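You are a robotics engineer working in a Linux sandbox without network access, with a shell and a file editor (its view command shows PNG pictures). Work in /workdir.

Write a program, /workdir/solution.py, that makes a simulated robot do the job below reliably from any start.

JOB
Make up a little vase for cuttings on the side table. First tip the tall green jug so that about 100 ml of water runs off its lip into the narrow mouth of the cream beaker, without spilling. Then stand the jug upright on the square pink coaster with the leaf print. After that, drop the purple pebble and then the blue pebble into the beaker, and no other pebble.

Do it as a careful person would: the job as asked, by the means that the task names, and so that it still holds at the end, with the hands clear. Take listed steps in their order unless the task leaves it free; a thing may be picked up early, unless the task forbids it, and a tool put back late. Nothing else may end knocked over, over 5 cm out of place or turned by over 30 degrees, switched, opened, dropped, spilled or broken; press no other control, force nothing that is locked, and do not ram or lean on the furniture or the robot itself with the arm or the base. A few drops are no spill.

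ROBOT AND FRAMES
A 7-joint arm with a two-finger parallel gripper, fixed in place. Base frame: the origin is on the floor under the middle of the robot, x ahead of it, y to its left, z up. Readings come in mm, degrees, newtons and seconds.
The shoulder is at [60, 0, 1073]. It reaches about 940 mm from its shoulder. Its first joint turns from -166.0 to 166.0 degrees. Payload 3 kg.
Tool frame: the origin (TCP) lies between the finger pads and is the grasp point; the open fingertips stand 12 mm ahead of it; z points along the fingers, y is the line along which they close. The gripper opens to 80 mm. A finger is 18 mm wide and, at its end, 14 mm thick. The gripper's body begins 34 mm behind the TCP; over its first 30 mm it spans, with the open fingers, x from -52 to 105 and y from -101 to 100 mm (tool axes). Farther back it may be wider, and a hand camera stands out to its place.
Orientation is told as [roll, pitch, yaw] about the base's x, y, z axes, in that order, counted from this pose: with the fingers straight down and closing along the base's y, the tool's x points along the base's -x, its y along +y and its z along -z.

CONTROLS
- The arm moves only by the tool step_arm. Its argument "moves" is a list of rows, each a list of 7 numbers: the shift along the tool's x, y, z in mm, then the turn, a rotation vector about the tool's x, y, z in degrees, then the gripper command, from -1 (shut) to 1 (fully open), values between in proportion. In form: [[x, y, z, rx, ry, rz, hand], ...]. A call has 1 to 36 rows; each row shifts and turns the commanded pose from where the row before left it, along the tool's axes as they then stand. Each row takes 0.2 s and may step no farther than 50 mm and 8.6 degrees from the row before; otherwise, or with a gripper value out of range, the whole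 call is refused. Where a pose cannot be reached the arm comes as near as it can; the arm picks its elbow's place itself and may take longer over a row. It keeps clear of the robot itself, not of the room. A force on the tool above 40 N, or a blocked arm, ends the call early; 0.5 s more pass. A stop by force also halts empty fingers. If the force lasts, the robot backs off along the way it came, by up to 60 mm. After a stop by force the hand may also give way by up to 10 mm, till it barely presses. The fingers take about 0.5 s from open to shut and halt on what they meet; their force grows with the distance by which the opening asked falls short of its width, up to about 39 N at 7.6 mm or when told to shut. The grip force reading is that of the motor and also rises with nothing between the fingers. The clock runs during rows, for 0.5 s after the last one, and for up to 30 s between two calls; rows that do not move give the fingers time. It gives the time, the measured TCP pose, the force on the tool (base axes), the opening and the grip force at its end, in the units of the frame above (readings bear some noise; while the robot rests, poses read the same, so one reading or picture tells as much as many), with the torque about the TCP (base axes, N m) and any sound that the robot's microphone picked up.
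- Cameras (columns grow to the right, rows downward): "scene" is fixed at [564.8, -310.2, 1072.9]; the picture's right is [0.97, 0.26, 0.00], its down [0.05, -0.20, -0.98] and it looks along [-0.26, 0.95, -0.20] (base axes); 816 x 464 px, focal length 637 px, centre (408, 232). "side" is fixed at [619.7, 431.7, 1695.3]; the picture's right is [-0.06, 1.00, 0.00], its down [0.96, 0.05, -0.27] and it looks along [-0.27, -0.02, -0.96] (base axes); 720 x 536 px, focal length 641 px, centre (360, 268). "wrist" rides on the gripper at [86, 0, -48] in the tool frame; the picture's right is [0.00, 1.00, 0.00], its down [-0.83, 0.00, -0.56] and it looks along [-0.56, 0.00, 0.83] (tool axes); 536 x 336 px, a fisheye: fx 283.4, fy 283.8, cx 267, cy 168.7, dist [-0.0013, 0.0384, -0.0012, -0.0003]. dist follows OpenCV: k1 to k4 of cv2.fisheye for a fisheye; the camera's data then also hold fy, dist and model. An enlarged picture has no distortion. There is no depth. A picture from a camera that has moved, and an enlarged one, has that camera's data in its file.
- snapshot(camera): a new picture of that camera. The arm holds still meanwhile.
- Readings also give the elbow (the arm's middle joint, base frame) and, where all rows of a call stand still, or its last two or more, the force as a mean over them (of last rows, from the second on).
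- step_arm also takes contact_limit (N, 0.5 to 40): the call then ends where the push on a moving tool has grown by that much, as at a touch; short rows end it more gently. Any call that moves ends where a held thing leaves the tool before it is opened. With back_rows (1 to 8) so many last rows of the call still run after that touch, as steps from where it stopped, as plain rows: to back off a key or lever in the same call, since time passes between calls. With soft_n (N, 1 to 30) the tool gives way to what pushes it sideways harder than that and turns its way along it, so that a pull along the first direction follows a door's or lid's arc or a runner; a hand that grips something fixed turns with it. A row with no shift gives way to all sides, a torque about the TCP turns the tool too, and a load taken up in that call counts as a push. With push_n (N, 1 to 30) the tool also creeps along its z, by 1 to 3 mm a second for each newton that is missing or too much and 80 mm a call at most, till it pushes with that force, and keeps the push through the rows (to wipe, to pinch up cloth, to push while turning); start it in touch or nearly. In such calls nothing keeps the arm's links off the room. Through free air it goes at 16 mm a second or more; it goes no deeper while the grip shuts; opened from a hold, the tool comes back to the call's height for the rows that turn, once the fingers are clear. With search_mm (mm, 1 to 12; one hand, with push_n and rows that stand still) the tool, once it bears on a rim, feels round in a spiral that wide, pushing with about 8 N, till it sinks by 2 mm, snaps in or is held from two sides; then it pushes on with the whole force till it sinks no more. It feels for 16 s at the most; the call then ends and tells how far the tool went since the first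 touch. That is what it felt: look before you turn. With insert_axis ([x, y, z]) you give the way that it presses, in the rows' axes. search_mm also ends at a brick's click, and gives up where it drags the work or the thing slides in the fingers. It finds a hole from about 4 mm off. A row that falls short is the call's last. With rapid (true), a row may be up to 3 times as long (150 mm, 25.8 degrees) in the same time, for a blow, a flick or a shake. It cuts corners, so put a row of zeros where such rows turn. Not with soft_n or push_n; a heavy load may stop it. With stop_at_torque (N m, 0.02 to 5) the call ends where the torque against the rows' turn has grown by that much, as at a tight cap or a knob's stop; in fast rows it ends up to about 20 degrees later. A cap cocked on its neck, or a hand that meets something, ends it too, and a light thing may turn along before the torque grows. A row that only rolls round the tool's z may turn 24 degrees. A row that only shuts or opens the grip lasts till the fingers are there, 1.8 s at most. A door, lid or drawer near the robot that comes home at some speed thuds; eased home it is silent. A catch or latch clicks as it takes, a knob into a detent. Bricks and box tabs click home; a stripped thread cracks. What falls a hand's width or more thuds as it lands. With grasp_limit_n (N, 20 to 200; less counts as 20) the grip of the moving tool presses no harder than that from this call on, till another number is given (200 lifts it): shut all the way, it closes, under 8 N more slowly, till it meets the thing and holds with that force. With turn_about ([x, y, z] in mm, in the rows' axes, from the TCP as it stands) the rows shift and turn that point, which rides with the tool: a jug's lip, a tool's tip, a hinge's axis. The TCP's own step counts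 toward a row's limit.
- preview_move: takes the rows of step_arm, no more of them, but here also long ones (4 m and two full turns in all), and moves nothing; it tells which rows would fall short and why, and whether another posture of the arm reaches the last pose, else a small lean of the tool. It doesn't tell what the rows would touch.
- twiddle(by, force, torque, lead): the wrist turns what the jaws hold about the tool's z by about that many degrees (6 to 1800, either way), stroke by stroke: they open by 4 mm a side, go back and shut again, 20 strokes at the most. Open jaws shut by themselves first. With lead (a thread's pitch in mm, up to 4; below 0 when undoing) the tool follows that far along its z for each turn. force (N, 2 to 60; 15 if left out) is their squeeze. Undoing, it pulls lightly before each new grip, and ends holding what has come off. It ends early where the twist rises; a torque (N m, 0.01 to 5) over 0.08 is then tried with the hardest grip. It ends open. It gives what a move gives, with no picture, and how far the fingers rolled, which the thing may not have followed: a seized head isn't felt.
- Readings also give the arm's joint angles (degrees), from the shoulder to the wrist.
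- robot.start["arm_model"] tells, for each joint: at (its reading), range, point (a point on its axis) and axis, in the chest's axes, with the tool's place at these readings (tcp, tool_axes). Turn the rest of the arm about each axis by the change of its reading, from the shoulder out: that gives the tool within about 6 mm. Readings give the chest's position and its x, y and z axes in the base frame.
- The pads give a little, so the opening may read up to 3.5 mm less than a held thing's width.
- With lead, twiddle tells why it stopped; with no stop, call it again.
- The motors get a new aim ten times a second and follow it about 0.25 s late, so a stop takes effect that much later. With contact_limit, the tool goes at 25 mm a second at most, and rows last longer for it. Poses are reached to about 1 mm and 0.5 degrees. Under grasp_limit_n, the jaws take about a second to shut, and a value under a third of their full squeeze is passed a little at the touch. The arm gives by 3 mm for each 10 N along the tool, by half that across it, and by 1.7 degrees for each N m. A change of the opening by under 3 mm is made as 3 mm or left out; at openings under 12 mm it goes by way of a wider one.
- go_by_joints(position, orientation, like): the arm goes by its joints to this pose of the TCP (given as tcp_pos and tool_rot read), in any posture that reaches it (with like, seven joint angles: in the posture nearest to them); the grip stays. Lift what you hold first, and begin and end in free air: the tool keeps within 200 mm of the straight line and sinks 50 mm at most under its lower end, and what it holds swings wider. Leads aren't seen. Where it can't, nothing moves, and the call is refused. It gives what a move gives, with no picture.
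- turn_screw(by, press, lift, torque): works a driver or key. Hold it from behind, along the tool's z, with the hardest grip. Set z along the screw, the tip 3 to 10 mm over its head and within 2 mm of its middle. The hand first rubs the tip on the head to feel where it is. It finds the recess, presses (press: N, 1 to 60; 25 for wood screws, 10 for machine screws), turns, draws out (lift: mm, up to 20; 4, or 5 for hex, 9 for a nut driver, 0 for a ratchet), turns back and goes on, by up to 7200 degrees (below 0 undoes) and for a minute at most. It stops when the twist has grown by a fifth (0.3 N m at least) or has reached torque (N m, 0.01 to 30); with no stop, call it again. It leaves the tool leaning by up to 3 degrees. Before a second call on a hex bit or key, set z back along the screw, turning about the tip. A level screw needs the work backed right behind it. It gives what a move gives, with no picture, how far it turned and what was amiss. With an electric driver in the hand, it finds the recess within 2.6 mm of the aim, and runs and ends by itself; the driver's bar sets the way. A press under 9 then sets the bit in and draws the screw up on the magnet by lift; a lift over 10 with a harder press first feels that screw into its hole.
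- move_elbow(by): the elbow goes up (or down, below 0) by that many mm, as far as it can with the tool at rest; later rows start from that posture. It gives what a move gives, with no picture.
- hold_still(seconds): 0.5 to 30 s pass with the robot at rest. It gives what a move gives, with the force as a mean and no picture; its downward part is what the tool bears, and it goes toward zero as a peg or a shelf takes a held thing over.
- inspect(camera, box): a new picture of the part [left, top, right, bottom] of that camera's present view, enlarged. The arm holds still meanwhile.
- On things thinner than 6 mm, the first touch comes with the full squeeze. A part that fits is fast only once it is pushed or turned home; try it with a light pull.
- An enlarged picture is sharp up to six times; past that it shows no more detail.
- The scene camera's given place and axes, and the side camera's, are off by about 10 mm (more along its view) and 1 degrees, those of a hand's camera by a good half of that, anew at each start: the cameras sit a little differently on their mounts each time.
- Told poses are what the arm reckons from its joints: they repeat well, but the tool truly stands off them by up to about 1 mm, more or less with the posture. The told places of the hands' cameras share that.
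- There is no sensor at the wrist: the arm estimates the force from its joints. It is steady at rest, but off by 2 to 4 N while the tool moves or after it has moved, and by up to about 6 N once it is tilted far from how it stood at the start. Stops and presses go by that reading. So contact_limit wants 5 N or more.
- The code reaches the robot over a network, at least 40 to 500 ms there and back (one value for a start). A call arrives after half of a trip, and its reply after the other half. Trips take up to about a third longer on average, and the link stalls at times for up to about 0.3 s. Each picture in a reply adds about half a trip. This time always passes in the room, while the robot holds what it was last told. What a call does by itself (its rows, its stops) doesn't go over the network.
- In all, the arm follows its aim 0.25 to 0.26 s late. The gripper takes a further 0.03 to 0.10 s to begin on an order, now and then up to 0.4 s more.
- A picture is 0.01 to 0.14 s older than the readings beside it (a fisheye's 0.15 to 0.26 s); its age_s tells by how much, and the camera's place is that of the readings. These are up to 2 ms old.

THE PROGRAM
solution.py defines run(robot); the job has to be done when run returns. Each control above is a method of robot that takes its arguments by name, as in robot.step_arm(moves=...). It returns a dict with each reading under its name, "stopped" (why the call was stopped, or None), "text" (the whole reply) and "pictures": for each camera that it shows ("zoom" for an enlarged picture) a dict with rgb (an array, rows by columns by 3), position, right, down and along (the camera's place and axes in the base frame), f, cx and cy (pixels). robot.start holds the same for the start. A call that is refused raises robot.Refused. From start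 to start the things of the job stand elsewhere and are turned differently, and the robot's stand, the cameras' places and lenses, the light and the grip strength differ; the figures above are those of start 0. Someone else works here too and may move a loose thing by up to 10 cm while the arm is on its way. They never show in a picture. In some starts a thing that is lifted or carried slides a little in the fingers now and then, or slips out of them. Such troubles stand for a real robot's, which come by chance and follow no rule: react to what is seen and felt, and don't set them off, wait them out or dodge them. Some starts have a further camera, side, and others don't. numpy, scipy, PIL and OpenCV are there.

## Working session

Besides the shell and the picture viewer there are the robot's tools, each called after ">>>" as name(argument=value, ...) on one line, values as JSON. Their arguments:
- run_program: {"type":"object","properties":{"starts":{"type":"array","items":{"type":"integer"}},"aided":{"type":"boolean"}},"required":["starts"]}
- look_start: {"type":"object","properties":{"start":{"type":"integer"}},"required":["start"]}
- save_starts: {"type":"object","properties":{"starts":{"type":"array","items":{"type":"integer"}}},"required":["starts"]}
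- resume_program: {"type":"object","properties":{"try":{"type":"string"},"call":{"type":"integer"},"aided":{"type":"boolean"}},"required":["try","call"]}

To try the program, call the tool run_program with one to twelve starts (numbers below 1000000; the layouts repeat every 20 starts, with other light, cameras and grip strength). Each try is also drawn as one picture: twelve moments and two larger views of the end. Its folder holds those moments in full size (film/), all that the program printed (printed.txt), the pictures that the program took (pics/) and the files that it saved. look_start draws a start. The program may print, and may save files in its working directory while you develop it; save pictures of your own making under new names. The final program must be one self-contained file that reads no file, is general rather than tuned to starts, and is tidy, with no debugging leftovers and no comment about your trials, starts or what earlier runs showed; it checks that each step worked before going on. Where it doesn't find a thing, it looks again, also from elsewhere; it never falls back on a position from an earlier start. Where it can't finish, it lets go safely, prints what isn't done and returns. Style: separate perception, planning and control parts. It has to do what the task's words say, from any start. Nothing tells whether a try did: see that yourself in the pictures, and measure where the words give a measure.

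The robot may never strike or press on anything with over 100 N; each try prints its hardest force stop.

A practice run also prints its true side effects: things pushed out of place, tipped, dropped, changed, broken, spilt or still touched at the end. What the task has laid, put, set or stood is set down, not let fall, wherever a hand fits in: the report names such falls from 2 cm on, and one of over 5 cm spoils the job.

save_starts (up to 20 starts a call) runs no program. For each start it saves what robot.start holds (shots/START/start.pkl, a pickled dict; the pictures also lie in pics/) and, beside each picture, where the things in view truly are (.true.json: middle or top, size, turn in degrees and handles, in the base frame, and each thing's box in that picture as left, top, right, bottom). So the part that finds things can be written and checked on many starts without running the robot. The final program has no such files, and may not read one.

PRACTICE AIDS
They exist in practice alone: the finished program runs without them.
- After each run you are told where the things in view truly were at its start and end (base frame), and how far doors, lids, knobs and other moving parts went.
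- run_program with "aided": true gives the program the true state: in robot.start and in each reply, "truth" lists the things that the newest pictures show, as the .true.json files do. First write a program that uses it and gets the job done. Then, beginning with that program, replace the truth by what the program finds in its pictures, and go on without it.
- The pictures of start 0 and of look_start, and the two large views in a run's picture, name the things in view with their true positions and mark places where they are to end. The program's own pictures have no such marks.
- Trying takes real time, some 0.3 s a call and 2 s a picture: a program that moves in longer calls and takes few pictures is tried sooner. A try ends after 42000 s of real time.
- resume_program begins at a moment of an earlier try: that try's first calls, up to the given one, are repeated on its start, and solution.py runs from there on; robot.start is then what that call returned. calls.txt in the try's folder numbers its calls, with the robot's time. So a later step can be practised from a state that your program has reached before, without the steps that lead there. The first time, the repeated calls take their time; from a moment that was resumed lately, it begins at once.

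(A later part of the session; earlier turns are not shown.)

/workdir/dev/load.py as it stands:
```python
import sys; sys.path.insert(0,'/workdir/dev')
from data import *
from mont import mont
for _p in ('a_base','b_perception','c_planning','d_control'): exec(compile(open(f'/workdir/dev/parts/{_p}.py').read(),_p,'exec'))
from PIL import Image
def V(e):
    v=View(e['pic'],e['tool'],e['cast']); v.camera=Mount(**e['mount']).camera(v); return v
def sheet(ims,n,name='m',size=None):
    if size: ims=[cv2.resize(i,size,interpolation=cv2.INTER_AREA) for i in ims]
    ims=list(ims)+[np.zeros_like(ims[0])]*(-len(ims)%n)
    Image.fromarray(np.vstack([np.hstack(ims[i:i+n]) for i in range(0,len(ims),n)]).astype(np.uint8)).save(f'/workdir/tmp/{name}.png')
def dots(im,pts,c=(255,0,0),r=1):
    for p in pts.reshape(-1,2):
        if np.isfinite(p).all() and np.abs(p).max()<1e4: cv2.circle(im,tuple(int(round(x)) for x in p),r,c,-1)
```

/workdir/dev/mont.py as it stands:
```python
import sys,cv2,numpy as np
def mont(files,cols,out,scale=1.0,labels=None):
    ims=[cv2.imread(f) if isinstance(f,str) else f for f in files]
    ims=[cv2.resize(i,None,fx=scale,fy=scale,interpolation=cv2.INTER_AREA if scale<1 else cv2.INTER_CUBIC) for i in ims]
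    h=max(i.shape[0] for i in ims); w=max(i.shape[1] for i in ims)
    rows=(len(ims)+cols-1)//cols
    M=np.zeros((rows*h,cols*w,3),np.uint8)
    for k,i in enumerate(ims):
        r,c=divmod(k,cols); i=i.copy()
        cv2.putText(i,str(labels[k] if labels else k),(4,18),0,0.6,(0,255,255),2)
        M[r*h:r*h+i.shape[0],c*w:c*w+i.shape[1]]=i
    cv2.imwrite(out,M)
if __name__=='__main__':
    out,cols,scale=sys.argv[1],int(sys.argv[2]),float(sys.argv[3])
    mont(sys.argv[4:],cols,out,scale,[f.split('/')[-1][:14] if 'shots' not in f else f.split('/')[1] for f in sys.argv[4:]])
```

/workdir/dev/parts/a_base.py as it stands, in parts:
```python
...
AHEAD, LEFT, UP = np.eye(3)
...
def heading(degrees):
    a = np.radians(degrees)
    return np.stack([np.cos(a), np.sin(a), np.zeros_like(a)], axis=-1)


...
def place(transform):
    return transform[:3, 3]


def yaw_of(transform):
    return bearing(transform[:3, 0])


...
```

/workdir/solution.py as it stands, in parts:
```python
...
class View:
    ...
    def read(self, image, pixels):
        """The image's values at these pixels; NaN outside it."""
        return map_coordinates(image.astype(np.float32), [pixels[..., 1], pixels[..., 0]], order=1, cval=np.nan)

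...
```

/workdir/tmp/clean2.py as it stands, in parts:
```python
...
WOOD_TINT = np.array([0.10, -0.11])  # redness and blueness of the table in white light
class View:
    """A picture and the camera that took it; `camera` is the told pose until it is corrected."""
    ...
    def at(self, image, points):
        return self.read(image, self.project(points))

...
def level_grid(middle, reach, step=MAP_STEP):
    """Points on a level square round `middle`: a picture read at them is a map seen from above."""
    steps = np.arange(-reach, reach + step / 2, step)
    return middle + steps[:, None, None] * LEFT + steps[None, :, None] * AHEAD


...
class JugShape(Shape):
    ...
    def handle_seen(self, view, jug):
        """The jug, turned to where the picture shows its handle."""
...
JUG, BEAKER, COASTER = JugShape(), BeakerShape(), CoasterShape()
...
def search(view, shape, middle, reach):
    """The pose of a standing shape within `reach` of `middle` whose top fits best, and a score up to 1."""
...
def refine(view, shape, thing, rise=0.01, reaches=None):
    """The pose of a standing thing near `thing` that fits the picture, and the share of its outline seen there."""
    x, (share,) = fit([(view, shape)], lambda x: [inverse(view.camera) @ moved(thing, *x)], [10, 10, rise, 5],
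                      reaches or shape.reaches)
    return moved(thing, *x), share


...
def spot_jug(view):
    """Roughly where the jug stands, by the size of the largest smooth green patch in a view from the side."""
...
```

>>> run_program(starts=[700,701,702,703,704,705,706,707,708,709,710,711])

```text
start 700: the program ran to its end; ended at 253 s after 180 calls; force stops 0; side effects: none; picture: runs/142_start700/film.png
truly, at the start (base frame, mm): enamel jug middle [512.0, 413.0, 805.0], turned 135.0 degrees; stoneware beaker middle [415.0, 521.0, 732.0], turned 84.0 degrees; printed coaster middle [647.0, 566.0, 692.0], turned -70.0 degrees; polished pebble middle [340.0, 421.0, 699.0], turned -94.0 degrees; polished pebble middle [286.0, 482.0, 699.0], turned 102.0 degrees
truly, at the end (base frame, mm): enamel jug middle [632.0, 543.0, 810.0], turned 148.0 degrees; stoneware beaker middle [415.0, 521.0, 732.0], turned 83.0 degrees; printed coaster middle [647.0, 566.0, 692.0], turned -70.0 degrees; polished pebble middle [416.0, 517.0, 703.0], turned -68.0 degrees; polished pebble middle [409.0, 505.0, 719.0], turned -5.0 degrees; polished pebble middle [460.0, 672.0, 699.0], turned -135.0 degrees; side table middle [489.0, 517.0, 347.0], turned -135.0 degrees
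The beaker holds about 99 ml.
Trouble with the purple pebble: the purple pebble is not where it was.
The job is done.

start 701: the program ran to its end; ended at 252 s after 161 calls; force stops 0; side effects: none; picture: runs/142_start701/film.png
truly, at the start (base frame, mm): enamel jug middle [553.0, 356.0, 805.0], turned 115.0 degrees; stoneware beaker middle [458.0, 571.0, 732.0], turned -119.0 degrees; printed coaster middle [608.0, 614.0, 692.0], turned 57.0 degrees; polished pebble middle [387.0, 375.0, 699.0], turned -173.0 degrees; polished pebble middle [450.0, 461.0, 699.0], turned 169.0 degrees
truly, at the end (base frame, mm): enamel jug middle [597.0, 590.0, 810.0], turned 153.0 degrees; stoneware beaker middle [458.0, 571.0, 732.0], turned -120.0 degrees; printed coaster middle [608.0, 614.0, 692.0], turned 57.0 degrees; polished pebble middle [449.0, 555.0, 710.0], turned 108.0 degrees; polished pebble middle [468.0, 578.0, 703.0], turned 118.0 degrees; polished pebble middle [503.0, 644.0, 699.0], turned -135.0 degrees
The beaker holds about 102 ml.
The job is done.

start 702: the program ran to its end; ended at 249 s after 161 calls; force stops 0; side effects: none; picture: runs/142_start702/film.png
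truly, at the start (base frame, mm): enamel jug middle [546.0, 364.0, 805.0], turned 135.0 degrees; stoneware beaker middle [451.0, 486.0, 732.0], turned 99.0 degrees; printed coaster middle [657.0, 520.0, 692.0], turned -28.0 degrees; polished pebble middle [386.0, 407.0, 699.0], turned -89.0 degrees; polished pebble middle [352.0, 460.0, 699.0], turned -138.0 degrees
truly, at the end (base frame, mm): enamel jug middle [642.0, 498.0, 810.0], turned 146.0 degrees; stoneware beaker middle [451.0, 487.0, 732.0], turned 99.0 degrees; printed coaster middle [657.0, 520.0, 692.0], turned -28.0 degrees; polished pebble middle [445.0, 482.0, 703.0], turned -92.0 degrees; polished pebble middle [467.0, 485.0, 709.0], turned -94.0 degrees; polished pebble middle [494.0, 623.0, 699.0], turned -135.0 degrees; side table middle [523.0, 467.0, 347.0], turned -135.0 degrees
The beaker holds about 105 ml.
The job is done.

start 703: the program ran to its end; ended at 273 s after 173 calls; force stops 0; side effects: none; picture: runs/142_start703/film.png
truly, at the start (base frame, mm): enamel jug middle [693.0, -5.0, 805.0], turned 90.0 degrees; stoneware beaker middle [743.0, 200.0, 732.0], turned -45.0 degrees; printed coaster middle [887.0, 135.0, 692.0], turned -87.0 degrees; polished pebble middle [649.0, 95.0, 699.0], turned -22.0 degrees; polished pebble middle [640.0, 220.0, 699.0], turned 23.0 degrees
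truly, at the end (base frame, mm): enamel jug middle [861.0, 122.0, 810.0], turned 114.0 degrees; stoneware beaker middle [743.0, 200.0, 732.0], turned -45.0 degrees; printed coaster middle [887.0, 135.0, 692.0], turned -87.0 degrees; polished pebble middle [743.0, 199.0, 703.0], turned -20.0 degrees; polished pebble middle [746.0, 182.0, 717.0], turned 23.0 degrees; polished pebble middle [840.0, 215.0, 699.0], turned 180.0 degrees
The beaker holds about 106 ml.
Trouble with the blue pebble: the blue pebble is not where it was.
The job is done.

start 704: the program ran to its end; ended at 33 s after 20 calls; force stops 0; side effects: none; picture: runs/142_start704/film.png
truly, at the start (base frame, mm): enamel jug middle [468.0, 284.0, 805.0], turned -41.0 degrees; stoneware beaker middle [413.0, 498.0, 732.0], turned -135.0 degrees; printed coaster middle [595.0, 467.0, 692.0], turned 24.0 degrees; polished pebble middle [393.0, 406.0, 699.0], turned 7.0 degrees; polished pebble middle [266.0, 361.0, 699.0], turned 39.0 degrees
truly, at the end (base frame, mm): enamel jug middle [468.0, 284.0, 805.0], turned -41.0 degrees; stoneware beaker middle [413.0, 498.0, 732.0], turned -135.0 degrees; printed coaster middle [595.0, 467.0, 692.0], turned 24.0 degrees; polished pebble middle [393.0, 406.0, 699.0], turned 7.0 degrees; polished pebble middle [266.0, 361.0, 699.0], turned 39.0 degrees
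Stopped: the green jug is not to be seen. Not done: find the things; take the jug; pour about 100 ml into the beaker; stand the jug on the coaster; drop the purple pebble into the beaker; drop the blue pebble into the beaker; keep the water in the beaker.

start 705: the program ran to its end; ended at 284 s after 164 calls; force stops 0; side effects: none; picture: runs/142_start705/film.png
truly, at the start (base frame, mm): enamel jug middle [461.0, 220.0, 805.0], turned 135.0 degrees; stoneware beaker middle [358.0, 421.0, 732.0], turned -144.0 degrees; printed coaster middle [597.0, 334.0, 692.0], turned 132.0 degrees; polished pebble middle [417.0, 359.0, 699.0], turned -55.0 degrees; polished pebble middle [276.0, 284.0, 699.0], turned 47.0 degrees
truly, at the end (base frame, mm): enamel jug middle [583.0, 311.0, 810.0], turned 151.0 degrees; stoneware beaker middle [358.0, 421.0, 732.0], turned -144.0 degrees; printed coaster middle [597.0, 334.0, 692.0], turned 132.0 degrees; polished pebble middle [351.0, 409.0, 705.0], turned -13.0 degrees; polished pebble middle [361.0, 433.0, 705.0], turned -20.0 degrees; polished pebble middle [409.0, 479.0, 699.0], turned -135.0 degrees
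The beaker holds about 97 ml.
The job is done.

start 706: the program ran to its end; ended at 300 s after 183 calls; force stops 0; side effects: none; picture: runs/142_start706/film.png
truly, at the start (base frame, mm): enamel jug middle [526.0, 425.0, 805.0], turned -47.0 degrees; stoneware beaker middle [344.0, 610.0, 732.0], turned -142.0 degrees; printed coaster middle [594.0, 675.0, 692.0], turned -6.0 degrees; polished pebble middle [462.0, 540.0, 699.0], turned 3.0 degrees; polished pebble middle [384.0, 529.0, 699.0], turned 82.0 degrees
truly, at the end (base frame, mm): enamel jug middle [582.0, 653.0, 810.0], turned 156.0 degrees; stoneware beaker middle [344.0, 610.0, 732.0], turned -142.0 degrees; printed coaster middle [594.0, 675.0, 692.0], turned -6.0 degrees; polished pebble middle [345.0, 613.0, 703.0], turned 48.0 degrees; polished pebble middle [355.0, 602.0, 719.0], turned 141.0 degrees; polished pebble middle [469.0, 719.0, 699.0], turned -135.0 degrees; clip tuner button middle [383.0, 1059.0, 1008.0], slid to -0.0 (shut 0.0, open 3.0); side table middle [497.0, 564.0, 347.0], turned -135.0 degrees
truly, parts that move: clip tuner button slides from 0 (shut) to 3 (open) mm: -0 at the start, -0 to -0 on the way, -0 at the end
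The beaker holds about 101 ml.
The job is done.

start 707: the program ran to its end; ended at 289 s after 175 calls; force stops 0; side effects: none; picture: runs/142_start707/film.png
truly, at the start (base frame, mm): enamel jug middle [469.0, 195.0, 805.0], turned -52.0 degrees; stoneware beaker middle [322.0, 418.0, 732.0], turned 36.0 degrees; printed coaster middle [537.0, 401.0, 692.0], turned -101.0 degrees; polished pebble middle [276.0, 241.0, 699.0], turned 160.0 degrees; polished pebble middle [325.0, 291.0, 699.0], turned -14.0 degrees; polished pebble middle [392.0, 463.0, 699.0], turned -135.0 degrees
truly, at the end (base frame, mm): enamel jug middle [522.0, 377.0, 810.0], turned 144.0 degrees; stoneware beaker middle [322.0, 418.0, 732.0], turned 36.0 degrees; printed coaster middle [537.0, 401.0, 692.0], turned -101.0 degrees; polished pebble middle [314.0, 418.0, 703.0], turned 136.0 degrees; polished pebble middle [338.0, 422.0, 708.0], turned 103.0 degrees; polished pebble middle [392.0, 463.0, 699.0], turned -135.0 degrees; side table middle [421.0, 308.0, 347.0], turned -135.0 degrees
The beaker holds about 100 ml.
The job is done.

start 708: the program ran to its end; ended at 244 s after 169 calls; force stops 0; side effects: none; picture: runs/142_start708/film.png
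truly, at the start (base frame, mm): enamel jug middle [644.0, 404.0, 805.0], turned 135.0 degrees; stoneware beaker middle [475.0, 543.0, 732.0], turned -115.0 degrees; printed coaster middle [739.0, 534.0, 692.0], turned 142.0 degrees; polished pebble middle [577.0, 478.0, 699.0], turned -65.0 degrees; polished pebble middle [484.0, 400.0, 699.0], turned -2.0 degrees
truly, at the end (base frame, mm): enamel jug middle [723.0, 513.0, 810.0], turned 142.0 degrees; stoneware beaker middle [475.0, 543.0, 732.0], turned -115.0 degrees; printed coaster middle [739.0, 534.0, 692.0], turned 142.0 degrees; polished pebble middle [471.0, 546.0, 703.0], turned -52.0 degrees; polished pebble middle [483.0, 525.0, 718.0], turned 5.0 degrees; polished pebble middle [593.0, 663.0, 699.0], turned -135.0 degrees; side table middle [621.0, 508.0, 347.0], turned -135.0 degrees
The beaker holds about 105 ml.
The job is done.

start 709: the program ran to its end; ended at 243 s after 161 calls; force stops 0; side effects: none; picture: runs/142_start709/film.png
truly, at the start (base frame, mm): enamel jug middle [594.0, 283.0, 805.0], turned 135.0 degrees; stoneware beaker middle [471.0, 505.0, 732.0], turned -134.0 degrees; printed coaster middle [667.0, 480.0, 692.0], turned 153.0 degrees; polished pebble middle [503.0, 342.0, 699.0], turned -124.0 degrees; polished pebble middle [377.0, 388.0, 699.0], turned 22.0 degrees
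truly, at the end (base frame, mm): enamel jug middle [656.0, 455.0, 810.0], turned 158.0 degrees; stoneware beaker middle [471.0, 505.0, 732.0], turned -134.0 degrees; printed coaster middle [667.0, 480.0, 692.0], turned 153.0 degrees; polished pebble middle [479.0, 491.0, 709.0], turned 153.0 degrees; polished pebble middle [466.0, 516.0, 703.0], turned 15.0 degrees; polished pebble middle [542.0, 542.0, 699.0], turned -135.0 degrees
The beaker holds about 100 ml.
The job is done.

start 710: the program ran to its end; ended at 238 s after 174 calls; force stops 0; side effects: none; picture: runs/142_start710/film.png
truly, at the start (base frame, mm): enamel jug middle [495.0, 254.0, 805.0], turned 135.0 degrees; stoneware beaker middle [366.0, 310.0, 732.0], turned -39.0 degrees; printed coaster middle [665.0, 375.0, 692.0], turned -6.0 degrees; polished pebble middle [419.0, 148.0, 699.0], turned -76.0 degrees; polished pebble middle [246.0, 327.0, 699.0], turned -93.0 degrees
truly, at the end (base frame, mm): enamel jug middle [647.0, 357.0, 810.0], turned 136.0 degrees; stoneware beaker middle [366.0, 311.0, 732.0], turned -39.0 degrees; printed coaster middle [665.0, 375.0, 692.0], turned -6.0 degrees; polished pebble middle [358.0, 303.0, 703.0], turned -48.0 degrees; polished pebble middle [370.0, 325.0, 707.0], turned -34.0 degrees; polished pebble middle [443.0, 513.0, 699.0], turned -135.0 degrees; side table middle [471.0, 358.0, 347.0], turned -135.0 degrees
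The beaker holds about 93 ml.
Trouble with the purple pebble: the purple pebble is not where it was.
The job is done.

start 711: the program ran to its end; ended at 254 s after 179 calls; force stops 0; side effects: none; picture: runs/142_start711/film.png
truly, at the start (base frame, mm): enamel jug middle [511.0, 386.0, 805.0], turned -131.0 degrees; stoneware beaker middle [399.0, 522.0, 732.0], turned -167.0 degrees; printed coaster middle [618.0, 570.0, 692.0], turned -70.0 degrees; polished pebble middle [478.0, 580.0, 699.0], turned -137.0 degrees; polished pebble middle [310.0, 435.0, 699.0], turned 71.0 degrees
truly, at the end (base frame, mm): enamel jug middle [611.0, 545.0, 810.0], turned 165.0 degrees; stoneware beaker middle [399.0, 522.0, 732.0], turned -167.0 degrees; printed coaster middle [618.0, 570.0, 692.0], turned -70.0 degrees; polished pebble middle [396.0, 520.0, 703.0], turned -116.0 degrees; polished pebble middle [410.0, 515.0, 717.0], turned 111.0 degrees; polished pebble middle [450.0, 663.0, 699.0], turned -135.0 degrees; side table middle [479.0, 507.0, 347.0], turned -135.0 degrees
truly, parts that move: radiator valve turns from 0 (shut) to 270 (open) degrees: 0 at the start, 0 to 0 on the way, 0 at the end
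The beaker holds about 100 ml.
The job is done.
```

```bash
cd /workdir && md5sum solution.py; cat runs/142_start704/calls.txt | tr '\n' ';'; ls runs/142_start704/pics; python3 - <<'E'
exec(open('/workdir/dev/load.py').read())
import glob
fs=sorted(glob.glob('/workdir/runs/142_start704/pics/*.png'))
sheet([np.array(Image.open(f).convert('RGB')) for f in fs],3,size=(480,300))
E
```

```text
11d3de7bd930ddad381d65205226637a  solution.py
1 1.2 s step_arm;2 3.6 s step_arm;3 4.7 s hold_still;4 4.8 s snapshot;5 12.1 s step_arm;6 13.2 s hold_still;7 13.3 s snapshot;8 15.2 s step_arm;9 16.3 s hold_still;10 16.4 s snapshot;11 19.2 s step_arm;12 20.3 s hold_still;13 20.4 s snapshot;14 22.8 s step_arm;15 23.9 s hold_still;16 24.0 s snapshot;17 29.6 s step_arm;18 30.7 s hold_still;19 30.9 s snapshot;20 32.6 s step_arm;000_scene.json
000_scene.png
000_side.json
000_side.png
000_wrist.json
000_wrist.png
004_wrist.json
004_wrist.png
008_wrist.json
008_wrist.png
011_wrist.json
011_wrist.png
015_wrist.json
015_wrist.png
018_wrist.json
018_wrist.png
022_wrist.json
022_wrist.png
```

View /workdir/tmp/m.png

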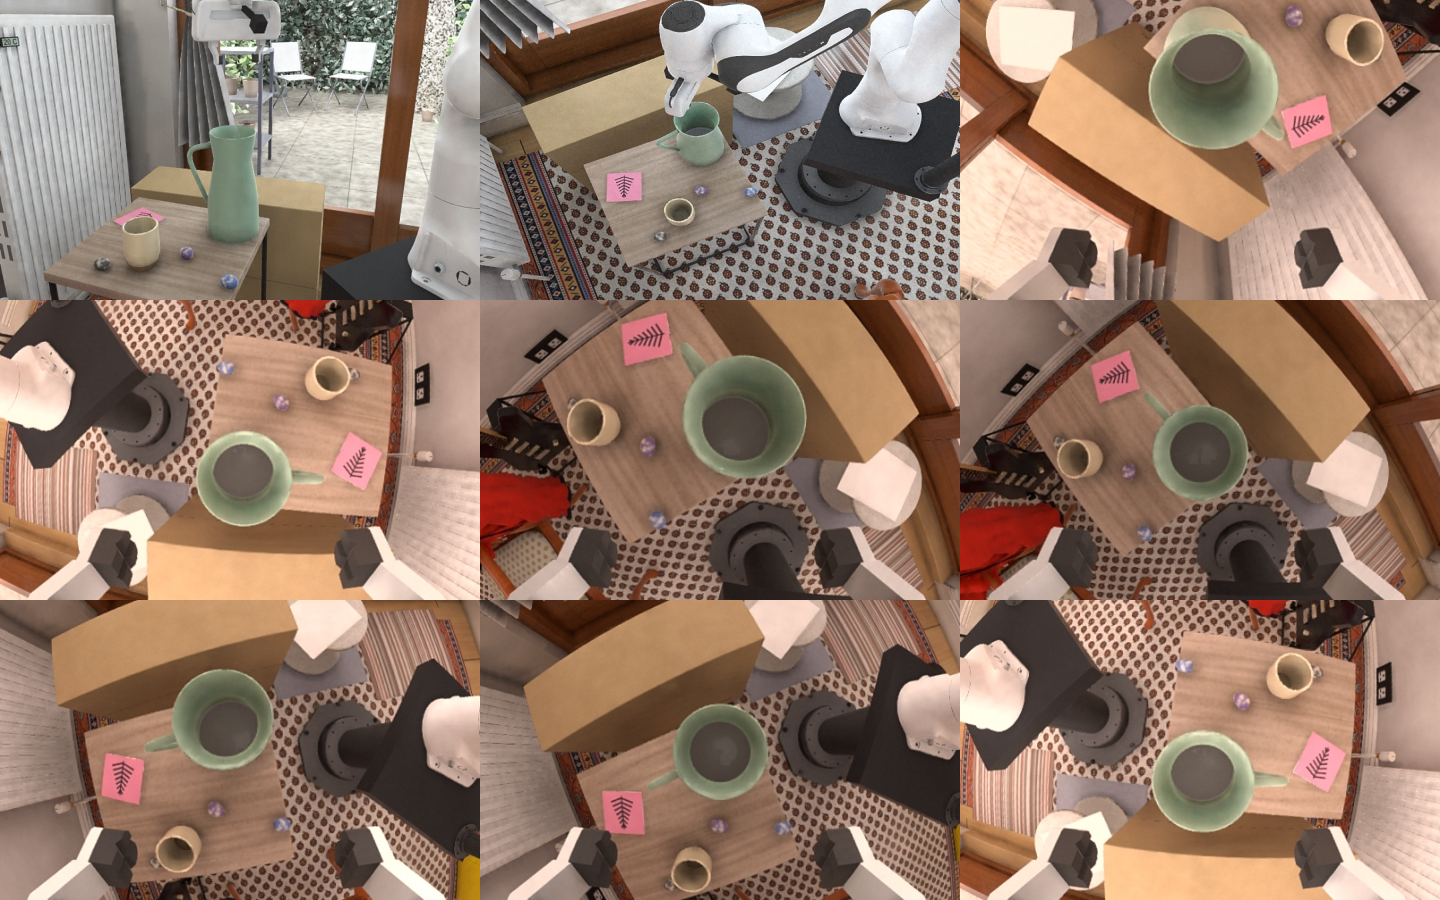

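```bash
cd /workdir && sed -n '1,144p;228,352p' dev/parts/b_perception.py; cat runs/142_start704/pics/004_wrist.json; cat dev/data.py
```

```text
# ---------------------------------------------------------------------------------------------
# Perception
# ---------------------------------------------------------------------------------------------

MAP_STEP = 2.0
FLOOR_SHADE = 3.7  # how far the dark of the jug's floor reaches up its wall
WOOD_TINT = np.array([0.10, -0.11])  # redness and blueness of the table in white light


class View:
    """A picture and the camera that took it; `camera` is the told pose until it is corrected."""

    def __init__(self, picture, tool=None, cast=(0.0, 0.0)):
        self.rgb = picture["rgb"].astype(np.float32)
        axes = Rotation.from_matrix(np.column_stack([picture[key] for key in ("right", "down", "along")]))
        self.camera = self.told = pose(axes.as_matrix(), np.array(picture["position"], dtype=float))
        self.tool = tool
        self.focal = np.array([picture["f"], picture.get("fy", picture["f"])])
        self.centre = np.array([picture["cx"], picture["cy"]])
        self.fisheye = np.r_[picture["dist"][::-1], 1.0] if picture.get("model") == "fisheye" else None
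        red, green, blue = np.moveaxis(self.rgb, -1, 0)
        self.light = (red + green + blue) / 3
        self.redness = np.log((red + 8) / (green + 8)) - cast[0]
        self.blueness = np.log((blue + 8) / (green + 8)) - cast[1]

    def pixels(self, local):
        """Columns and rows of points in the camera's frame."""
        if self.fisheye is None:
            return self.centre + self.focal * local[..., :2] / np.maximum(local[..., 2:], 1e-3)
        off_axis = np.linalg.norm(local[..., :2], axis=-1, keepdims=True) + 1e-9
        angle = np.arctan2(off_axis, local[..., 2:])
        return self.centre + self.focal * local[..., :2] / off_axis * angle * np.polyval(self.fisheye, angle ** 2)

    def project(self, points):
        return self.pixels(apply(inverse(self.camera), points))

    def read(self, image, pixels):
        """The image's values at these pixels; NaN outside it."""
        return map_coordinates(image.astype(np.float32), [pixels[..., 1], pixels[..., 0]], order=1, cval=np.nan)

    def at(self, image, points):
        return self.read(image, self.project(points))

    def box(self, point, radius):
        """The part of the picture that shows a ball round a point."""
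        half = radius * self.focal[0] / np.linalg.norm(point - place(self.camera))
        corners = np.clip(self.project(point) + [[-half], [half]], 0, self.light.shape[::-1])
        return [int(v) for v in corners.ravel()]


def level_grid(middle, reach, step=MAP_STEP):
    """Points on a level square round `middle`: a picture read at them is a map seen from above."""
    steps = np.arange(-reach, reach + step / 2, step)
    return middle + steps[:, None, None] * LEFT + steps[None, :, None] * AHEAD


def ring(radius, z, count):
    """Points of a level circle, and the directions along it."""
    angles = np.arange(count) * 360.0 / count
    return heading(angles) * radius + UP * z, heading(angles + 90)


def along_path(corners, step):
    """Points along a line of straight pieces, clear of its corners, and the directions along it."""
    points, directions = [], []
    for start, end in zip(corners, corners[1:]):
        count = max(1, int(np.linalg.norm(end - start) / step))
        points.append(start + np.outer((np.arange(count) + 0.5) / count, end - start))
        directions.append(np.tile(unit(end - start), (count, 1)))
    return np.vstack(points), np.vstack(directions)


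class Shape:
    """The looks of a thing, in its own frame.

    `mask(view)` is an image that is high on the thing, `tone(view)` one in which its edge is measured.
    `top()` gives points and outward directions of the level outline, `height` above the table, by which
    it is searched for at the turns `yaws`. `outline(eye)` gives the points of its outline as seen from
    an eye, the directions along it and those outward across it.
    """
    yaws, reaches = [0.0], (5, 3, 2)

    def plausible(self, view, thing):
        return True


class JugShape(Shape):
    name, height = "green jug", JUG_HEIGHT
    handle = np.insert(JUG_HANDLE, 1, 0.0, axis=1)

    def mask(self, view):
        return np.clip((0.02 - view.redness) / 0.1, 0, 1)

    def tone(self, view):
        return view.rgb[..., 1] - view.rgb[..., 0]

    def top(self):
        points, _ = ring(JUG_WALL[-1, 0], 0, 48)
        return points, unit(points)

    def covers(self, eye, points):
        """Whether the jug's body lies on the lines of sight through these points."""
        rays = unit(points - eye)
        on_ray = points[:, None] + rays[:, None] * np.r_[-250:-20:5, -20:20:0.5, 20:250:5][:, None]
        wall = np.interp(on_ray[..., 2], JUG_WALL[:, 1], JUG_WALL[:, 0], left=-1, right=-1)
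        return (np.hypot(on_ray[..., 0], on_ray[..., 1]) < wall).any(axis=1)

    def body_outline(self, eye):
        profile, slopes = along_path(np.insert(JUG_WALL, 1, 0.0, axis=1), 6)
        cosines = (profile[:, 0] + slopes[:, 0] / slopes[:, 2] * (eye[2] - profile[:, 2])) / (gap(eye, UP) + 1e-6)
        grazed = np.abs(cosines) < 0.98
        curves = [ring(radius, z, 72) for radius, z in JUG_WALL[[0, 1, 3]]]
        for side in (-1, 1):
            out = heading(bearing(eye) + side * np.degrees(np.arccos(cosines[grazed])))
            curves.append([out * part[grazed, :1] + UP * part[grazed, 2:] for part in (profile, slopes)])
        points, along = (np.tile(np.vstack(part), (2, 1)) for part in zip(*curves))
        along[len(points) // 2:] *= -1
        across = unit(np.cross(along, points - eye))
        keep = self.covers(eye, points - 1.5 * across) & ~self.covers(eye, points + 0.7 * across)
        return points[keep], along[keep], across[keep]

    def handle_outline(self, eye):
        tube, along = (np.tile(part, (2, 1)) for part in along_path(self.handle, 4))
        along[len(tube) // 2:] *= -1
        across = unit(np.cross(along, tube - eye))
        beside = unit(tube + (HANDLE_RADIUS + 2) * across - eye)
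        keep = np.linalg.norm(np.cross(beside[:, None], tube - eye), axis=-1).min(axis=1) > HANDLE_RADIUS + 1
        keep &= ~self.covers(eye, tube + (HANDLE_RADIUS + 4) * across) & ~self.covers(eye, tube)
        return (tube + HANDLE_RADIUS * across)[keep], along[keep], across[keep]

    def outline(self, eye):
        return tuple(np.vstack(parts) for parts in zip(self.body_outline(eye), self.handle_outline(eye)))

    def handle_seen(self, view, jug):
        """The jug, turned to where the picture shows its handle."""
        tube, mask = along_path(self.handle, 6)[0], cv2.blur(self.mask(view), (5, 5))

        def score(turned):
            hidden = self.covers(apply(inverse(turned), place(view.camera)), tube)
            return np.where(hidden, 0.3, np.nan_to_num(view.at(mask, apply(turned, tube)))).mean()

        return max((standing(place(jug), yaw) for yaw in range(0, 360, 3)), key=score)


JUG, BEAKER, COASTER = JugShape(), BeakerShape(), CoasterShape()
PEBBLES = PURPLE, BLUE, GREY = PebbleShape("purple", 1), PebbleShape("blue", -1), PebbleShape("grey", 0)


def search(view, shape, middle, reach):
    """The pose of a standing shape within `reach` of `middle` whose top fits best, and a score up to 1."""
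    margin = 36
    grid = level_grid(middle + UP * shape.height, reach + margin * MAP_STEP)
    flat = cv2.GaussianBlur(view.at(shape.mask(view), grid), (5, 5), 0.9)
    slopes = np.nan_to_num(np.array(np.gradient(flat))[::-1])
    slopes /= np.hypot(np.linalg.norm(slopes, axis=0), 0.08)
    size, best, best_score = len(grid) - 2 * margin, None, -1.0
    for yaw in shape.yaws:
        points, across = (part @ spin(UP * yaw).T for part in shape.top())
        score = np.zeros((size, size))
        for (column, row), (x, y) in zip(np.rint(points[:, :2] / MAP_STEP).astype(int) + margin, across[:, :2]):
            part = slopes[:, row:row + size, column:column + size]
            score -= (x * part[0] + y * part[1]) / len(points)
        if score.max() > best_score:
            row, column = np.unravel_index(score.argmax(), score.shape)
            best, best_score = standing(grid[row + margin, column + margin] - UP * shape.height, yaw), score.max()
    return best, best_score


def trace(view, shape, seen, reach):
    """Looks for edges within `reach` pixels of a shape's outline; `seen` is its pose in the camera's frame.

    Gives the outline's points that have an edge, for each the plane through the camera in which that
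    edge lies (scaled so that distances from it come in pixels), and how many points were in view.
    """
    points, along, across = shape.outline(place(inverse(seen)))
    rays, along, across = unit(apply(seen, points)), along @ seen[:3, :3].T, across @ seen[:3, :3].T
    steps = np.arange(-reach - 2, reach + 2.1, 0.5)
    pixels = view.pixels(rays[:, None] + across[:, None] * steps[:, None] / view.focal[0])
    tones, masks = (view.read(image, pixels) for image in (shape.tone(view), shape.mask(view)))
    in_view = np.isfinite(tones).all(axis=1)
    fall = -2 * gaussian_filter1d(np.nan_to_num(tones), 1.5, axis=1, order=1)
    fitting = np.clip(-20 * gaussian_filter1d(np.nan_to_num(masks), 2.5, axis=1, order=1), 0, 1)
    index = 3 + (np.clip(fall, 0, 12) * fitting * np.exp(-0.5 * (steps / (reach + 1)) ** 2))[:, 3:-3].argmax(axis=1)
    rows = np.arange(len(points))
    for _ in range(2):
        index = index - 1 + fall[rows[:, None], index[:, None] + [-1, 0, 1]].argmax(axis=1)
    before, peak, after = (fall[rows, index + step] for step in (-1, 0, 1))
    found = in_view & (peak > 2.0) & (peak >= np.maximum(before, after)) & (fitting[rows, index] > 0.3)
    offset = steps[index] + 0.25 * (after - before) / np.maximum(2 * peak - before - after, 1e-6)
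    planes = unit(np.cross(along, rays + across * offset[:, None] / view.focal[0])) * view.focal[0]
    return points[found], planes[found], int(in_view.sum())


def fit(pairs, model, spreads, reaches, first=None):
    """Fits outlines to edges. `pairs` are (view, shape); `model(x)` gives each shape's pose in its camera's frame.

    The unknowns x are expected within `spreads` of zero. The edges are looked for once for each of
    `reaches`, the first time at the poses `first` if they are given. Gives x and, for each pair, the
    share of its outline that lies on an edge.
    """
    x, spreads = np.zeros(len(spreads)), np.array(spreads, dtype=float)

    def misses(values):
        return [(unit(apply(seen, points)) * planes).sum(axis=1)
                for seen, (points, planes, _) in zip(model(values), traces)]

    for reach in reaches:
        traces = [trace(view, shape, seen, reach) for (view, shape), seen in zip(pairs, first or model(x))]
        first, miss = None, np.hstack(misses(x))
        slopes = np.column_stack([np.hstack(misses(x + step)) - miss for step in 0.01 * np.eye(len(x))]) / 0.01
        change = np.zeros(len(x))
        for scale in reach * np.array([4, 1, 0.5, 0.25, 0.25]):
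            weighted = slopes.T / (1 + ((miss + slopes @ change) / scale) ** 2)
            change = -np.linalg.solve(weighted @ slopes + np.diag(spreads ** -2), weighted @ miss + x / spreads ** 2)
        x = x + change
    hits = [(np.abs(miss) < reaches[-1] / 1.4).sum() for miss in misses(x)]
    return x, [hit / max(count, 25) for hit, (_, _, count) in zip(hits, traces)]


def moved(thing, x, y, z, turn):
    return standing(place(thing) + [x, y, z], yaw_of(thing) + turn)


def refine(view, shape, thing, rise=0.01, reaches=None):
    """The pose of a standing thing near `thing` that fits the picture, and the share of its outline seen there."""
    x, (share,) = fit([(view, shape)], lambda x: [inverse(view.camera) @ moved(thing, *x)], [10, 10, rise, 5],
                      reaches or shape.reaches)
    return moved(thing, *x), share


def locate(view, shape, near, reach, rises=(0.0,)):
    """A standing thing's pose within `reach` of the point `near`, or None; `rises` are heights to try."""
    thing, score = max((search(view, shape, near + UP * rise, reach) for rise in rises), key=lambda found: found[1])
    if score < 0.35:
        return None
    if shape is JUG:
        thing = JUG.handle_seen(view, thing)
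    thing, share = refine(view, shape, thing, rise=20.0 if len(rises) > 1 else 0.01)
    return thing if share > 0.6 and shape.plausible(view, thing) else None


def spot_jug(view):
    """Roughly where the jug stands, by the size of the largest smooth green patch in a view from the side."""
    smooth = cv2.GaussianBlur(view.light, (0, 0), 1.0)
    grain = cv2.blur(np.abs(cv2.Laplacian(smooth, cv2.CV_32F)) / (smooth + 20), (7, 7))
    grey = (np.abs(view.redness) < 0.2) & (np.abs(view.redness + view.blueness) < 0.1) & (np.abs(view.light - 165) < 70)
    redness, blueness = (cv2.blur(tint - np.median(tint[grey]), (3, 3)) for tint in (view.redness, view.blueness))
    green = (redness < -0.08) & (blueness < -0.02) & (blueness > -0.3)
    count, labels, stats, _ = cv2.connectedComponentsWithStats(
        cv2.erode((green & (grain < 0.012)).astype(np.uint8), np.ones((11, 11))))
    if count < 2 or stats[1:, cv2.CC_STAT_AREA].max() < 400:
        return None
    seed = (labels == 1 + stats[1:, cv2.CC_STAT_AREA].argmax()).astype(np.uint8)
    rows, columns = np.nonzero(cv2.dilate(seed, np.ones((25, 25))) & green)
    ray = np.r_[(np.array([columns.mean(), rows.mean()]) - view.centre) / view.focal, 1.0]
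    depth = view.focal[0] * np.sqrt(JUG_SIDE_AREA * np.linalg.norm(ray) / len(rows))
    return apply(view.camera, ray * depth) - UP * 0.47 * JUG_HEIGHT


def colour_cast(view, middle):
    """How much redder and bluer than in white light the table looks round a point on it."""
    grid = level_grid(middle, 140)
    tints = np.stack([view.at(view.redness, grid), view.at(view.blueness, grid)], axis=-1).reshape(-1, 2) - WOOD_TINT
    wood = (np.abs(tints) < 0.12).all(axis=1)
    return np.median(tints[wood], axis=0) if wood.mean() > 0.1 else np.zeros(2)


class Mount:
    """How the hand's camera truly sits, compared with what the robot tells.
{"position": [419.5, 280.4, 1213.9], "right": [0.6005, 0.7997, 0.0011], "down": [0.7997, -0.6005, 0.0016], "along": [0.0018, -0.0001, -1.0], "f": 283.4, "cx": 267.0, "cy": 168.7, "fy": 283.8, "dist": [-0.0013, 0.0384, -0.0012, -0.0003], "model": "fisheye", "age_s": 0.235}import pickle,glob,json,numpy as np
def logs(pat='02[23]_start*'):
    out={}
    for d in sorted(sum([glob.glob('/workdir/runs/'+p) for p in pat.split(',')],[]),key=lambda d:int(d.split('start')[1])):
        try: out[int(d.split('start')[1])]={e['tag']:e for e in pickle.load(open(d+'/log.pkl','rb'))}
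        except FileNotFoundError: pass
    return out
def shot(s): return pickle.load(open(f'/workdir/shots/{s}/start.pkl','rb'))
def shot_truth(s,cam='scene'):
    t=json.load(open(glob.glob(f'/workdir/shots/{s}/pics/*{cam}.true.json')[0])); return t if isinstance(t,list) else t.get('things',t)
def T(truth,name): return [t for t in truth if name in t['name']]
def hd(a): return np.array([np.cos(np.radians(a)),np.sin(np.radians(a)),0.])
def tjug(truth):
    t=T(truth,'jug')[0]; c=np.array(t['centre'],float)-26.5*hd(t['yaw']+90.); c[2]=t['foot_top_z'][0]; return c,t['yaw']+90.
def tthing(t): return np.array([*t['centre'][:2],t['foot_top_z'][0]],float),t['yaw']
np.set_printoptions(precision=1,suppress=True,linewidth=200)
def dev(pat):
    out={}
    for d in sorted(sum([glob.glob('/workdir/runs/'+p) for p in pat.split(',')],[]),key=lambda d:int(d.split('start')[1])):
        try: out[int(d.split('start')[1])]=pickle.load(open(d+'/dev.pkl','rb'))
        except FileNotFoundError: pass
    return out
```

```bash
cd /workdir && cat >> dev/load.py <<'E'
def pic(f):
    p=json.load(open(f[:-4]+'.json')); p['rgb']=np.array(Image.open(f).convert('RGB')); return p
E
cat > tmp/c1.py <<'E'
exec(open('dev/load.py').read())
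np.set_printoptions(precision=3)
spot=spot_jug(View(pic('runs/142_start704/pics/000_scene.png'))); true=np.array([468,284,690.])-26.5*heading(49.); print(spot,true)
for f in sorted(glob.glob('runs/142_start704/pics/0*_wrist.png'))[1:]:
    v=View(pic(f)); g=level_grid(np.array([450,420,690.]),60)
    cast=np.array([np.nanmedian(v.at(v.redness,g)),np.nanmedian(v.at(v.blueness,g))])-WOOD_TINT
    o=[]
    for c in ((0,0),cast):
        v=View(pic(f),None,c)
        t,s=max((search(v,JUG,spot+UP*r,150) for r in range(-90,91,10)),key=lambda x:x[1]); t=JUG.handle_seen(v,t); t,sh=refine(v,JUG,t,rise=20.)
        o.append('%.2f %.2f %s y%d'%(s,sh,(place(t)-true).round(),yaw_of(t)))
    print(f[-13:-10],cast,o)
E
python3 tmp/c1.py; ls shots | wc -l; ls shots | sort -n | tr '\n' ' '
```

```text
[418.238 280.236 675.521] [450.614 264.    690.   ]
004 [ 0.153 -0.079] ['0.82 0.41 [-1.  1.  7.] y49', '0.93 0.96 [-2.  1.  8.] y49']
008 [ 0.168 -0.089] ['0.86 0.64 [4. 3. 8.] y49', '0.93 0.85 [4. 3. 8.] y49']
011 [ 0.169 -0.089] ['0.88 0.58 [4. 2. 7.] y49', '0.94 0.98 [4. 2. 7.] y49']
015 [ 0.169 -0.09 ] ['0.88 0.70 [ 4. -2.  8.] y49', '0.93 0.91 [ 4. -2.  7.] y49']
018 [ 0.169 -0.09 ] ['0.88 0.59 [ 4. -2.  7.] y49', '0.94 0.99 [ 4. -2.  7.] y49']
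022 [ 0.152 -0.078] ['0.82 0.50 [-2.  1.  8.] y49', '0.93 0.96 [-2.  1.  7.] y49']
20
0 1 2 3 4 5 6 7 8 9 10 11 12 13 14 15 16 17 18 19 
```

>>> save_starts(starts=[1000,1001,1002,1003,1004,1005,1006,1007,1008,1009,1010,1011,1012,1013,1014,1015,1016,1017,1018,1019])

```text
shots/1000: start.pkl, pics/000_scene.true.json, pics/000_wrist.true.json, pics/000_side.true.json
shots/1001: start.pkl, pics/000_scene.true.json, pics/000_wrist.true.json, pics/000_side.true.json
shots/1002: start.pkl, pics/000_scene.true.json, pics/000_wrist.true.json, pics/000_side.true.json
shots/1003: start.pkl, pics/000_scene.true.json, pics/000_wrist.true.json, pics/000_side.true.json
shots/1004: start.pkl, pics/000_scene.true.json, pics/000_wrist.true.json, pics/000_side.true.json
shots/1005: start.pkl, pics/000_scene.true.json, pics/000_wrist.true.json, pics/000_side.true.json
shots/1006: start.pkl, pics/000_scene.true.json, pics/000_wrist.true.json, pics/000_side.true.json
shots/1007: start.pkl, pics/000_scene.true.json, pics/000_wrist.true.json, pics/000_side.true.json
shots/1008: start.pkl, pics/000_scene.true.json, pics/000_wrist.true.json, pics/000_side.true.json
shots/1009: start.pkl, pics/000_scene.true.json, pics/000_wrist.true.json, pics/000_side.true.json
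shots/1010: start.pkl, pics/000_scene.true.json, pics/000_wrist.true.json, pics/000_side.true.json
shots/1011: start.pkl, pics/000_scene.true.json, pics/000_wrist.true.json, pics/000_side.true.json
shots/1012: start.pkl, pics/000_scene.true.json, pics/000_wrist.true.json, pics/000_side.true.json
shots/1013: start.pkl, pics/000_scene.true.json, pics/000_wrist.true.json, pics/000_side.true.json
shots/1014: start.pkl, pics/000_scene.true.json, pics/000_wrist.true.json, pics/000_side.true.json
shots/1015: start.pkl, pics/000_scene.true.json, pics/000_wrist.true.json, pics/000_side.true.json
shots/1016: start.pkl, pics/000_scene.true.json, pics/000_wrist.true.json, pics/000_side.true.json
shots/1017: start.pkl, pics/000_scene.true.json, pics/000_wrist.true.json, pics/000_side.true.json
shots/1018: start.pkl, pics/000_scene.true.json, pics/000_wrist.true.json, pics/000_side.true.json
shots/1019: start.pkl, pics/000_scene.true.json, pics/000_wrist.true.json, pics/000_side.true.json
```

```bash
cd /workdir; ls shots/1000 shots/1000/pics; du -sh shots/1000; df -h . | tail -1
```

```text
shots/1000:
pics
start.pkl

shots/1000/pics:
000_scene.json
000_scene.png
000_scene.true.json
000_side.json
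000_side.png
000_side.true.json
000_wrist.json
000_wrist.png
000_wrist.true.json
4.4M	shots/1000
/dev/vda        252G  4.8G   77G   6% /
```

>>> save_starts(starts=[1020,1021,1022,1023,1024,1025,1026,1027,1028,1029,1030,1031,1032,1033,1034,1035,1036,1037,1038,1039])

```text
shots/1020: start.pkl, pics/000_scene.true.json, pics/000_wrist.true.json, pics/000_side.true.json
shots/1021: start.pkl, pics/000_scene.true.json, pics/000_wrist.true.json, pics/000_side.true.json
shots/1022: start.pkl, pics/000_scene.true.json, pics/000_wrist.true.json, pics/000_side.true.json
shots/1023: start.pkl, pics/000_scene.true.json, pics/000_wrist.true.json, pics/000_side.true.json
shots/1024: start.pkl, pics/000_scene.true.json, pics/000_wrist.true.json, pics/000_side.true.json
shots/1025: start.pkl, pics/000_scene.true.json, pics/000_wrist.true.json, pics/000_side.true.json
shots/1026: start.pkl, pics/000_scene.true.json, pics/000_wrist.true.json, pics/000_side.true.json
shots/1027: start.pkl, pics/000_scene.true.json, pics/000_wrist.true.json, pics/000_side.true.json
shots/1028: start.pkl, pics/000_scene.true.json, pics/000_wrist.true.json, pics/000_side.true.json
shots/1029: start.pkl, pics/000_scene.true.json, pics/000_wrist.true.json, pics/000_side.true.json
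shots/1030: start.pkl, pics/000_scene.true.json, pics/000_wrist.true.json, pics/000_side.true.json
shots/1031: start.pkl, pics/000_scene.true.json, pics/000_wrist.true.json, pics/000_side.true.json
shots/1032: start.pkl, pics/000_scene.true.json, pics/000_wrist.true.json, pics/000_side.true.json
shots/1033: start.pkl, pics/000_scene.true.json, pics/000_wrist.true.json, pics/000_side.true.json
shots/1034: start.pkl, pics/000_scene.true.json, pics/000_wrist.true.json, pics/000_side.true.json
shots/1035: start.pkl, pics/000_scene.true.json, pics/000_wrist.true.json, pics/000_side.true.json
shots/1036: start.pkl, pics/000_scene.true.json, pics/000_wrist.true.json, pics/000_side.true.json
shots/1037: start.pkl, pics/000_scene.true.json, pics/000_wrist.true.json, pics/000_side.true.json
shots/1038: start.pkl, pics/000_scene.true.json, pics/000_wrist.true.json, pics/000_side.true.json
shots/1039: start.pkl, pics/000_scene.true.json, pics/000_wrist.true.json, pics/000_side.true.json
```

>>> save_starts(starts=[1040,1041,1042,1043,1044,1045,1046,1047,1048,1049,1050,1051,1052,1053,1054,1055,1056,1057,1058,1059])

```text
shots/1040: start.pkl, pics/000_scene.true.json, pics/000_wrist.true.json, pics/000_side.true.json
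shots/1041: start.pkl, pics/000_scene.true.json, pics/000_wrist.true.json, pics/000_side.true.json
shots/1042: start.pkl, pics/000_scene.true.json, pics/000_wrist.true.json, pics/000_side.true.json
shots/1043: start.pkl, pics/000_scene.true.json, pics/000_wrist.true.json, pics/000_side.true.json
shots/1044: start.pkl, pics/000_scene.true.json, pics/000_wrist.true.json, pics/000_side.true.json
shots/1045: start.pkl, pics/000_scene.true.json, pics/000_wrist.true.json, pics/000_side.true.json
shots/1046: start.pkl, pics/000_scene.true.json, pics/000_wrist.true.json, pics/000_side.true.json
shots/1047: start.pkl, pics/000_scene.true.json, pics/000_wrist.true.json, pics/000_side.true.json
shots/1048: start.pkl, pics/000_scene.true.json, pics/000_wrist.true.json, pics/000_side.true.json
shots/1049: start.pkl, pics/000_scene.true.json, pics/000_wrist.true.json, pics/000_side.true.json
shots/1050: start.pkl, pics/000_scene.true.json, pics/000_wrist.true.json, pics/000_side.true.json
shots/1051: start.pkl, pics/000_scene.true.json, pics/000_wrist.true.json, pics/000_side.true.json
shots/1052: start.pkl, pics/000_scene.true.json, pics/000_wrist.true.json, pics/000_side.true.json
shots/1053: start.pkl, pics/000_scene.true.json, pics/000_wrist.true.json, pics/000_side.true.json
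shots/1054: start.pkl, pics/000_scene.true.json, pics/000_wrist.true.json, pics/000_side.true.json
shots/1055: start.pkl, pics/000_scene.true.json, pics/000_wrist.true.json, pics/000_side.true.json
shots/1056: start.pkl, pics/000_scene.true.json, pics/000_wrist.true.json, pics/000_side.true.json
shots/1057: start.pkl, pics/000_scene.true.json, pics/000_wrist.true.json, pics/000_side.true.json
shots/1058: start.pkl, pics/000_scene.true.json, pics/000_wrist.true.json, pics/000_side.true.json
shots/1059: start.pkl, pics/000_scene.true.json, pics/000_wrist.true.json, pics/000_side.true.json
```

>>> save_starts(starts=[1060,1061,1062,1063,1064,1065,1066,1067,1068,1069,1070,1071,1072,1073,1074,1075,1076,1077,1078,1079])

```text
shots/1060: start.pkl, pics/000_scene.true.json, pics/000_wrist.true.json, pics/000_side.true.json
shots/1061: start.pkl, pics/000_scene.true.json, pics/000_wrist.true.json, pics/000_side.true.json
shots/1062: start.pkl, pics/000_scene.true.json, pics/000_wrist.true.json, pics/000_side.true.json
shots/1063: start.pkl, pics/000_scene.true.json, pics/000_wrist.true.json, pics/000_side.true.json
shots/1064: start.pkl, pics/000_scene.true.json, pics/000_wrist.true.json, pics/000_side.true.json
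shots/1065: start.pkl, pics/000_scene.true.json, pics/000_wrist.true.json, pics/000_side.true.json
shots/1066: start.pkl, pics/000_scene.true.json, pics/000_wrist.true.json, pics/000_side.true.json
shots/1067: start.pkl, pics/000_scene.true.json, pics/000_wrist.true.json, pics/000_side.true.json
shots/1068: start.pkl, pics/000_scene.true.json, pics/000_wrist.true.json, pics/000_side.true.json
shots/1069: start.pkl, pics/000_scene.true.json, pics/000_wrist.true.json, pics/000_side.true.json
shots/1070: start.pkl, pics/000_scene.true.json, pics/000_wrist.true.json, pics/000_side.true.json
shots/1071: start.pkl, pics/000_scene.true.json, pics/000_wrist.true.json, pics/000_side.true.json
shots/1072: start.pkl, pics/000_scene.true.json, pics/000_wrist.true.json, pics/000_side.true.json
shots/1073: start.pkl, pics/000_scene.true.json, pics/000_wrist.true.json, pics/000_side.true.json
shots/1074: start.pkl, pics/000_scene.true.json, pics/000_wrist.true.json, pics/000_side.true.json
shots/1075: start.pkl, pics/000_scene.true.json, pics/000_wrist.true.json, pics/000_side.true.json
shots/1076: start.pkl, pics/000_scene.true.json, pics/000_wrist.true.json, pics/000_side.true.json
shots/1077: start.pkl, pics/000_scene.true.json, pics/000_wrist.true.json, pics/000_side.true.json
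shots/1078: start.pkl, pics/000_scene.true.json, pics/000_wrist.true.json, pics/000_side.true.json
shots/1079: start.pkl, pics/000_scene.true.json, pics/000_wrist.true.json, pics/000_side.true.json
```

>>> save_starts(starts=[1080,1081,1082,1083,1084,1085,1086,1087,1088,1089,1090,1091,1092,1093,1094,1095,1096,1097,1098,1099])

```text
shots/1080: start.pkl, pics/000_scene.true.json, pics/000_wrist.true.json, pics/000_side.true.json
shots/1081: start.pkl, pics/000_scene.true.json, pics/000_wrist.true.json, pics/000_side.true.json
shots/1082: start.pkl, pics/000_scene.true.json, pics/000_wrist.true.json, pics/000_side.true.json
shots/1083: start.pkl, pics/000_scene.true.json, pics/000_wrist.true.json, pics/000_side.true.json
shots/1084: start.pkl, pics/000_scene.true.json, pics/000_wrist.true.json, pics/000_side.true.json
shots/1085: start.pkl, pics/000_scene.true.json, pics/000_wrist.true.json, pics/000_side.true.json
shots/1086: start.pkl, pics/000_scene.true.json, pics/000_wrist.true.json, pics/000_side.true.json
shots/1087: start.pkl, pics/000_scene.true.json, pics/000_wrist.true.json, pics/000_side.true.json
shots/1088: start.pkl, pics/000_scene.true.json, pics/000_wrist.true.json, pics/000_side.true.json
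shots/1089: start.pkl, pics/000_scene.true.json, pics/000_wrist.true.json, pics/000_side.true.json
shots/1090: start.pkl, pics/000_scene.true.json, pics/000_wrist.true.json, pics/000_side.true.json
shots/1091: start.pkl, pics/000_scene.true.json, pics/000_wrist.true.json, pics/000_side.true.json
shots/1092: start.pkl, pics/000_scene.true.json, pics/000_wrist.true.json, pics/000_side.true.json
shots/1093: start.pkl, pics/000_scene.true.json, pics/000_wrist.true.json, pics/000_side.true.json
shots/1094: start.pkl, pics/000_scene.true.json, pics/000_wrist.true.json, pics/000_side.true.json
shots/1095: start.pkl, pics/000_scene.true.json, pics/000_wrist.true.json, pics/000_side.true.json
shots/1096: start.pkl, pics/000_scene.true.json, pics/000_wrist.true.json, pics/000_side.true.json
shots/1097: start.pkl, pics/000_scene.true.json, pics/000_wrist.true.json, pics/000_side.true.json
shots/1098: start.pkl, pics/000_scene.true.json, pics/000_wrist.true.json, pics/000_side.true.json
shots/1099: start.pkl, pics/000_scene.true.json, pics/000_wrist.true.json, pics/000_side.true.json
```

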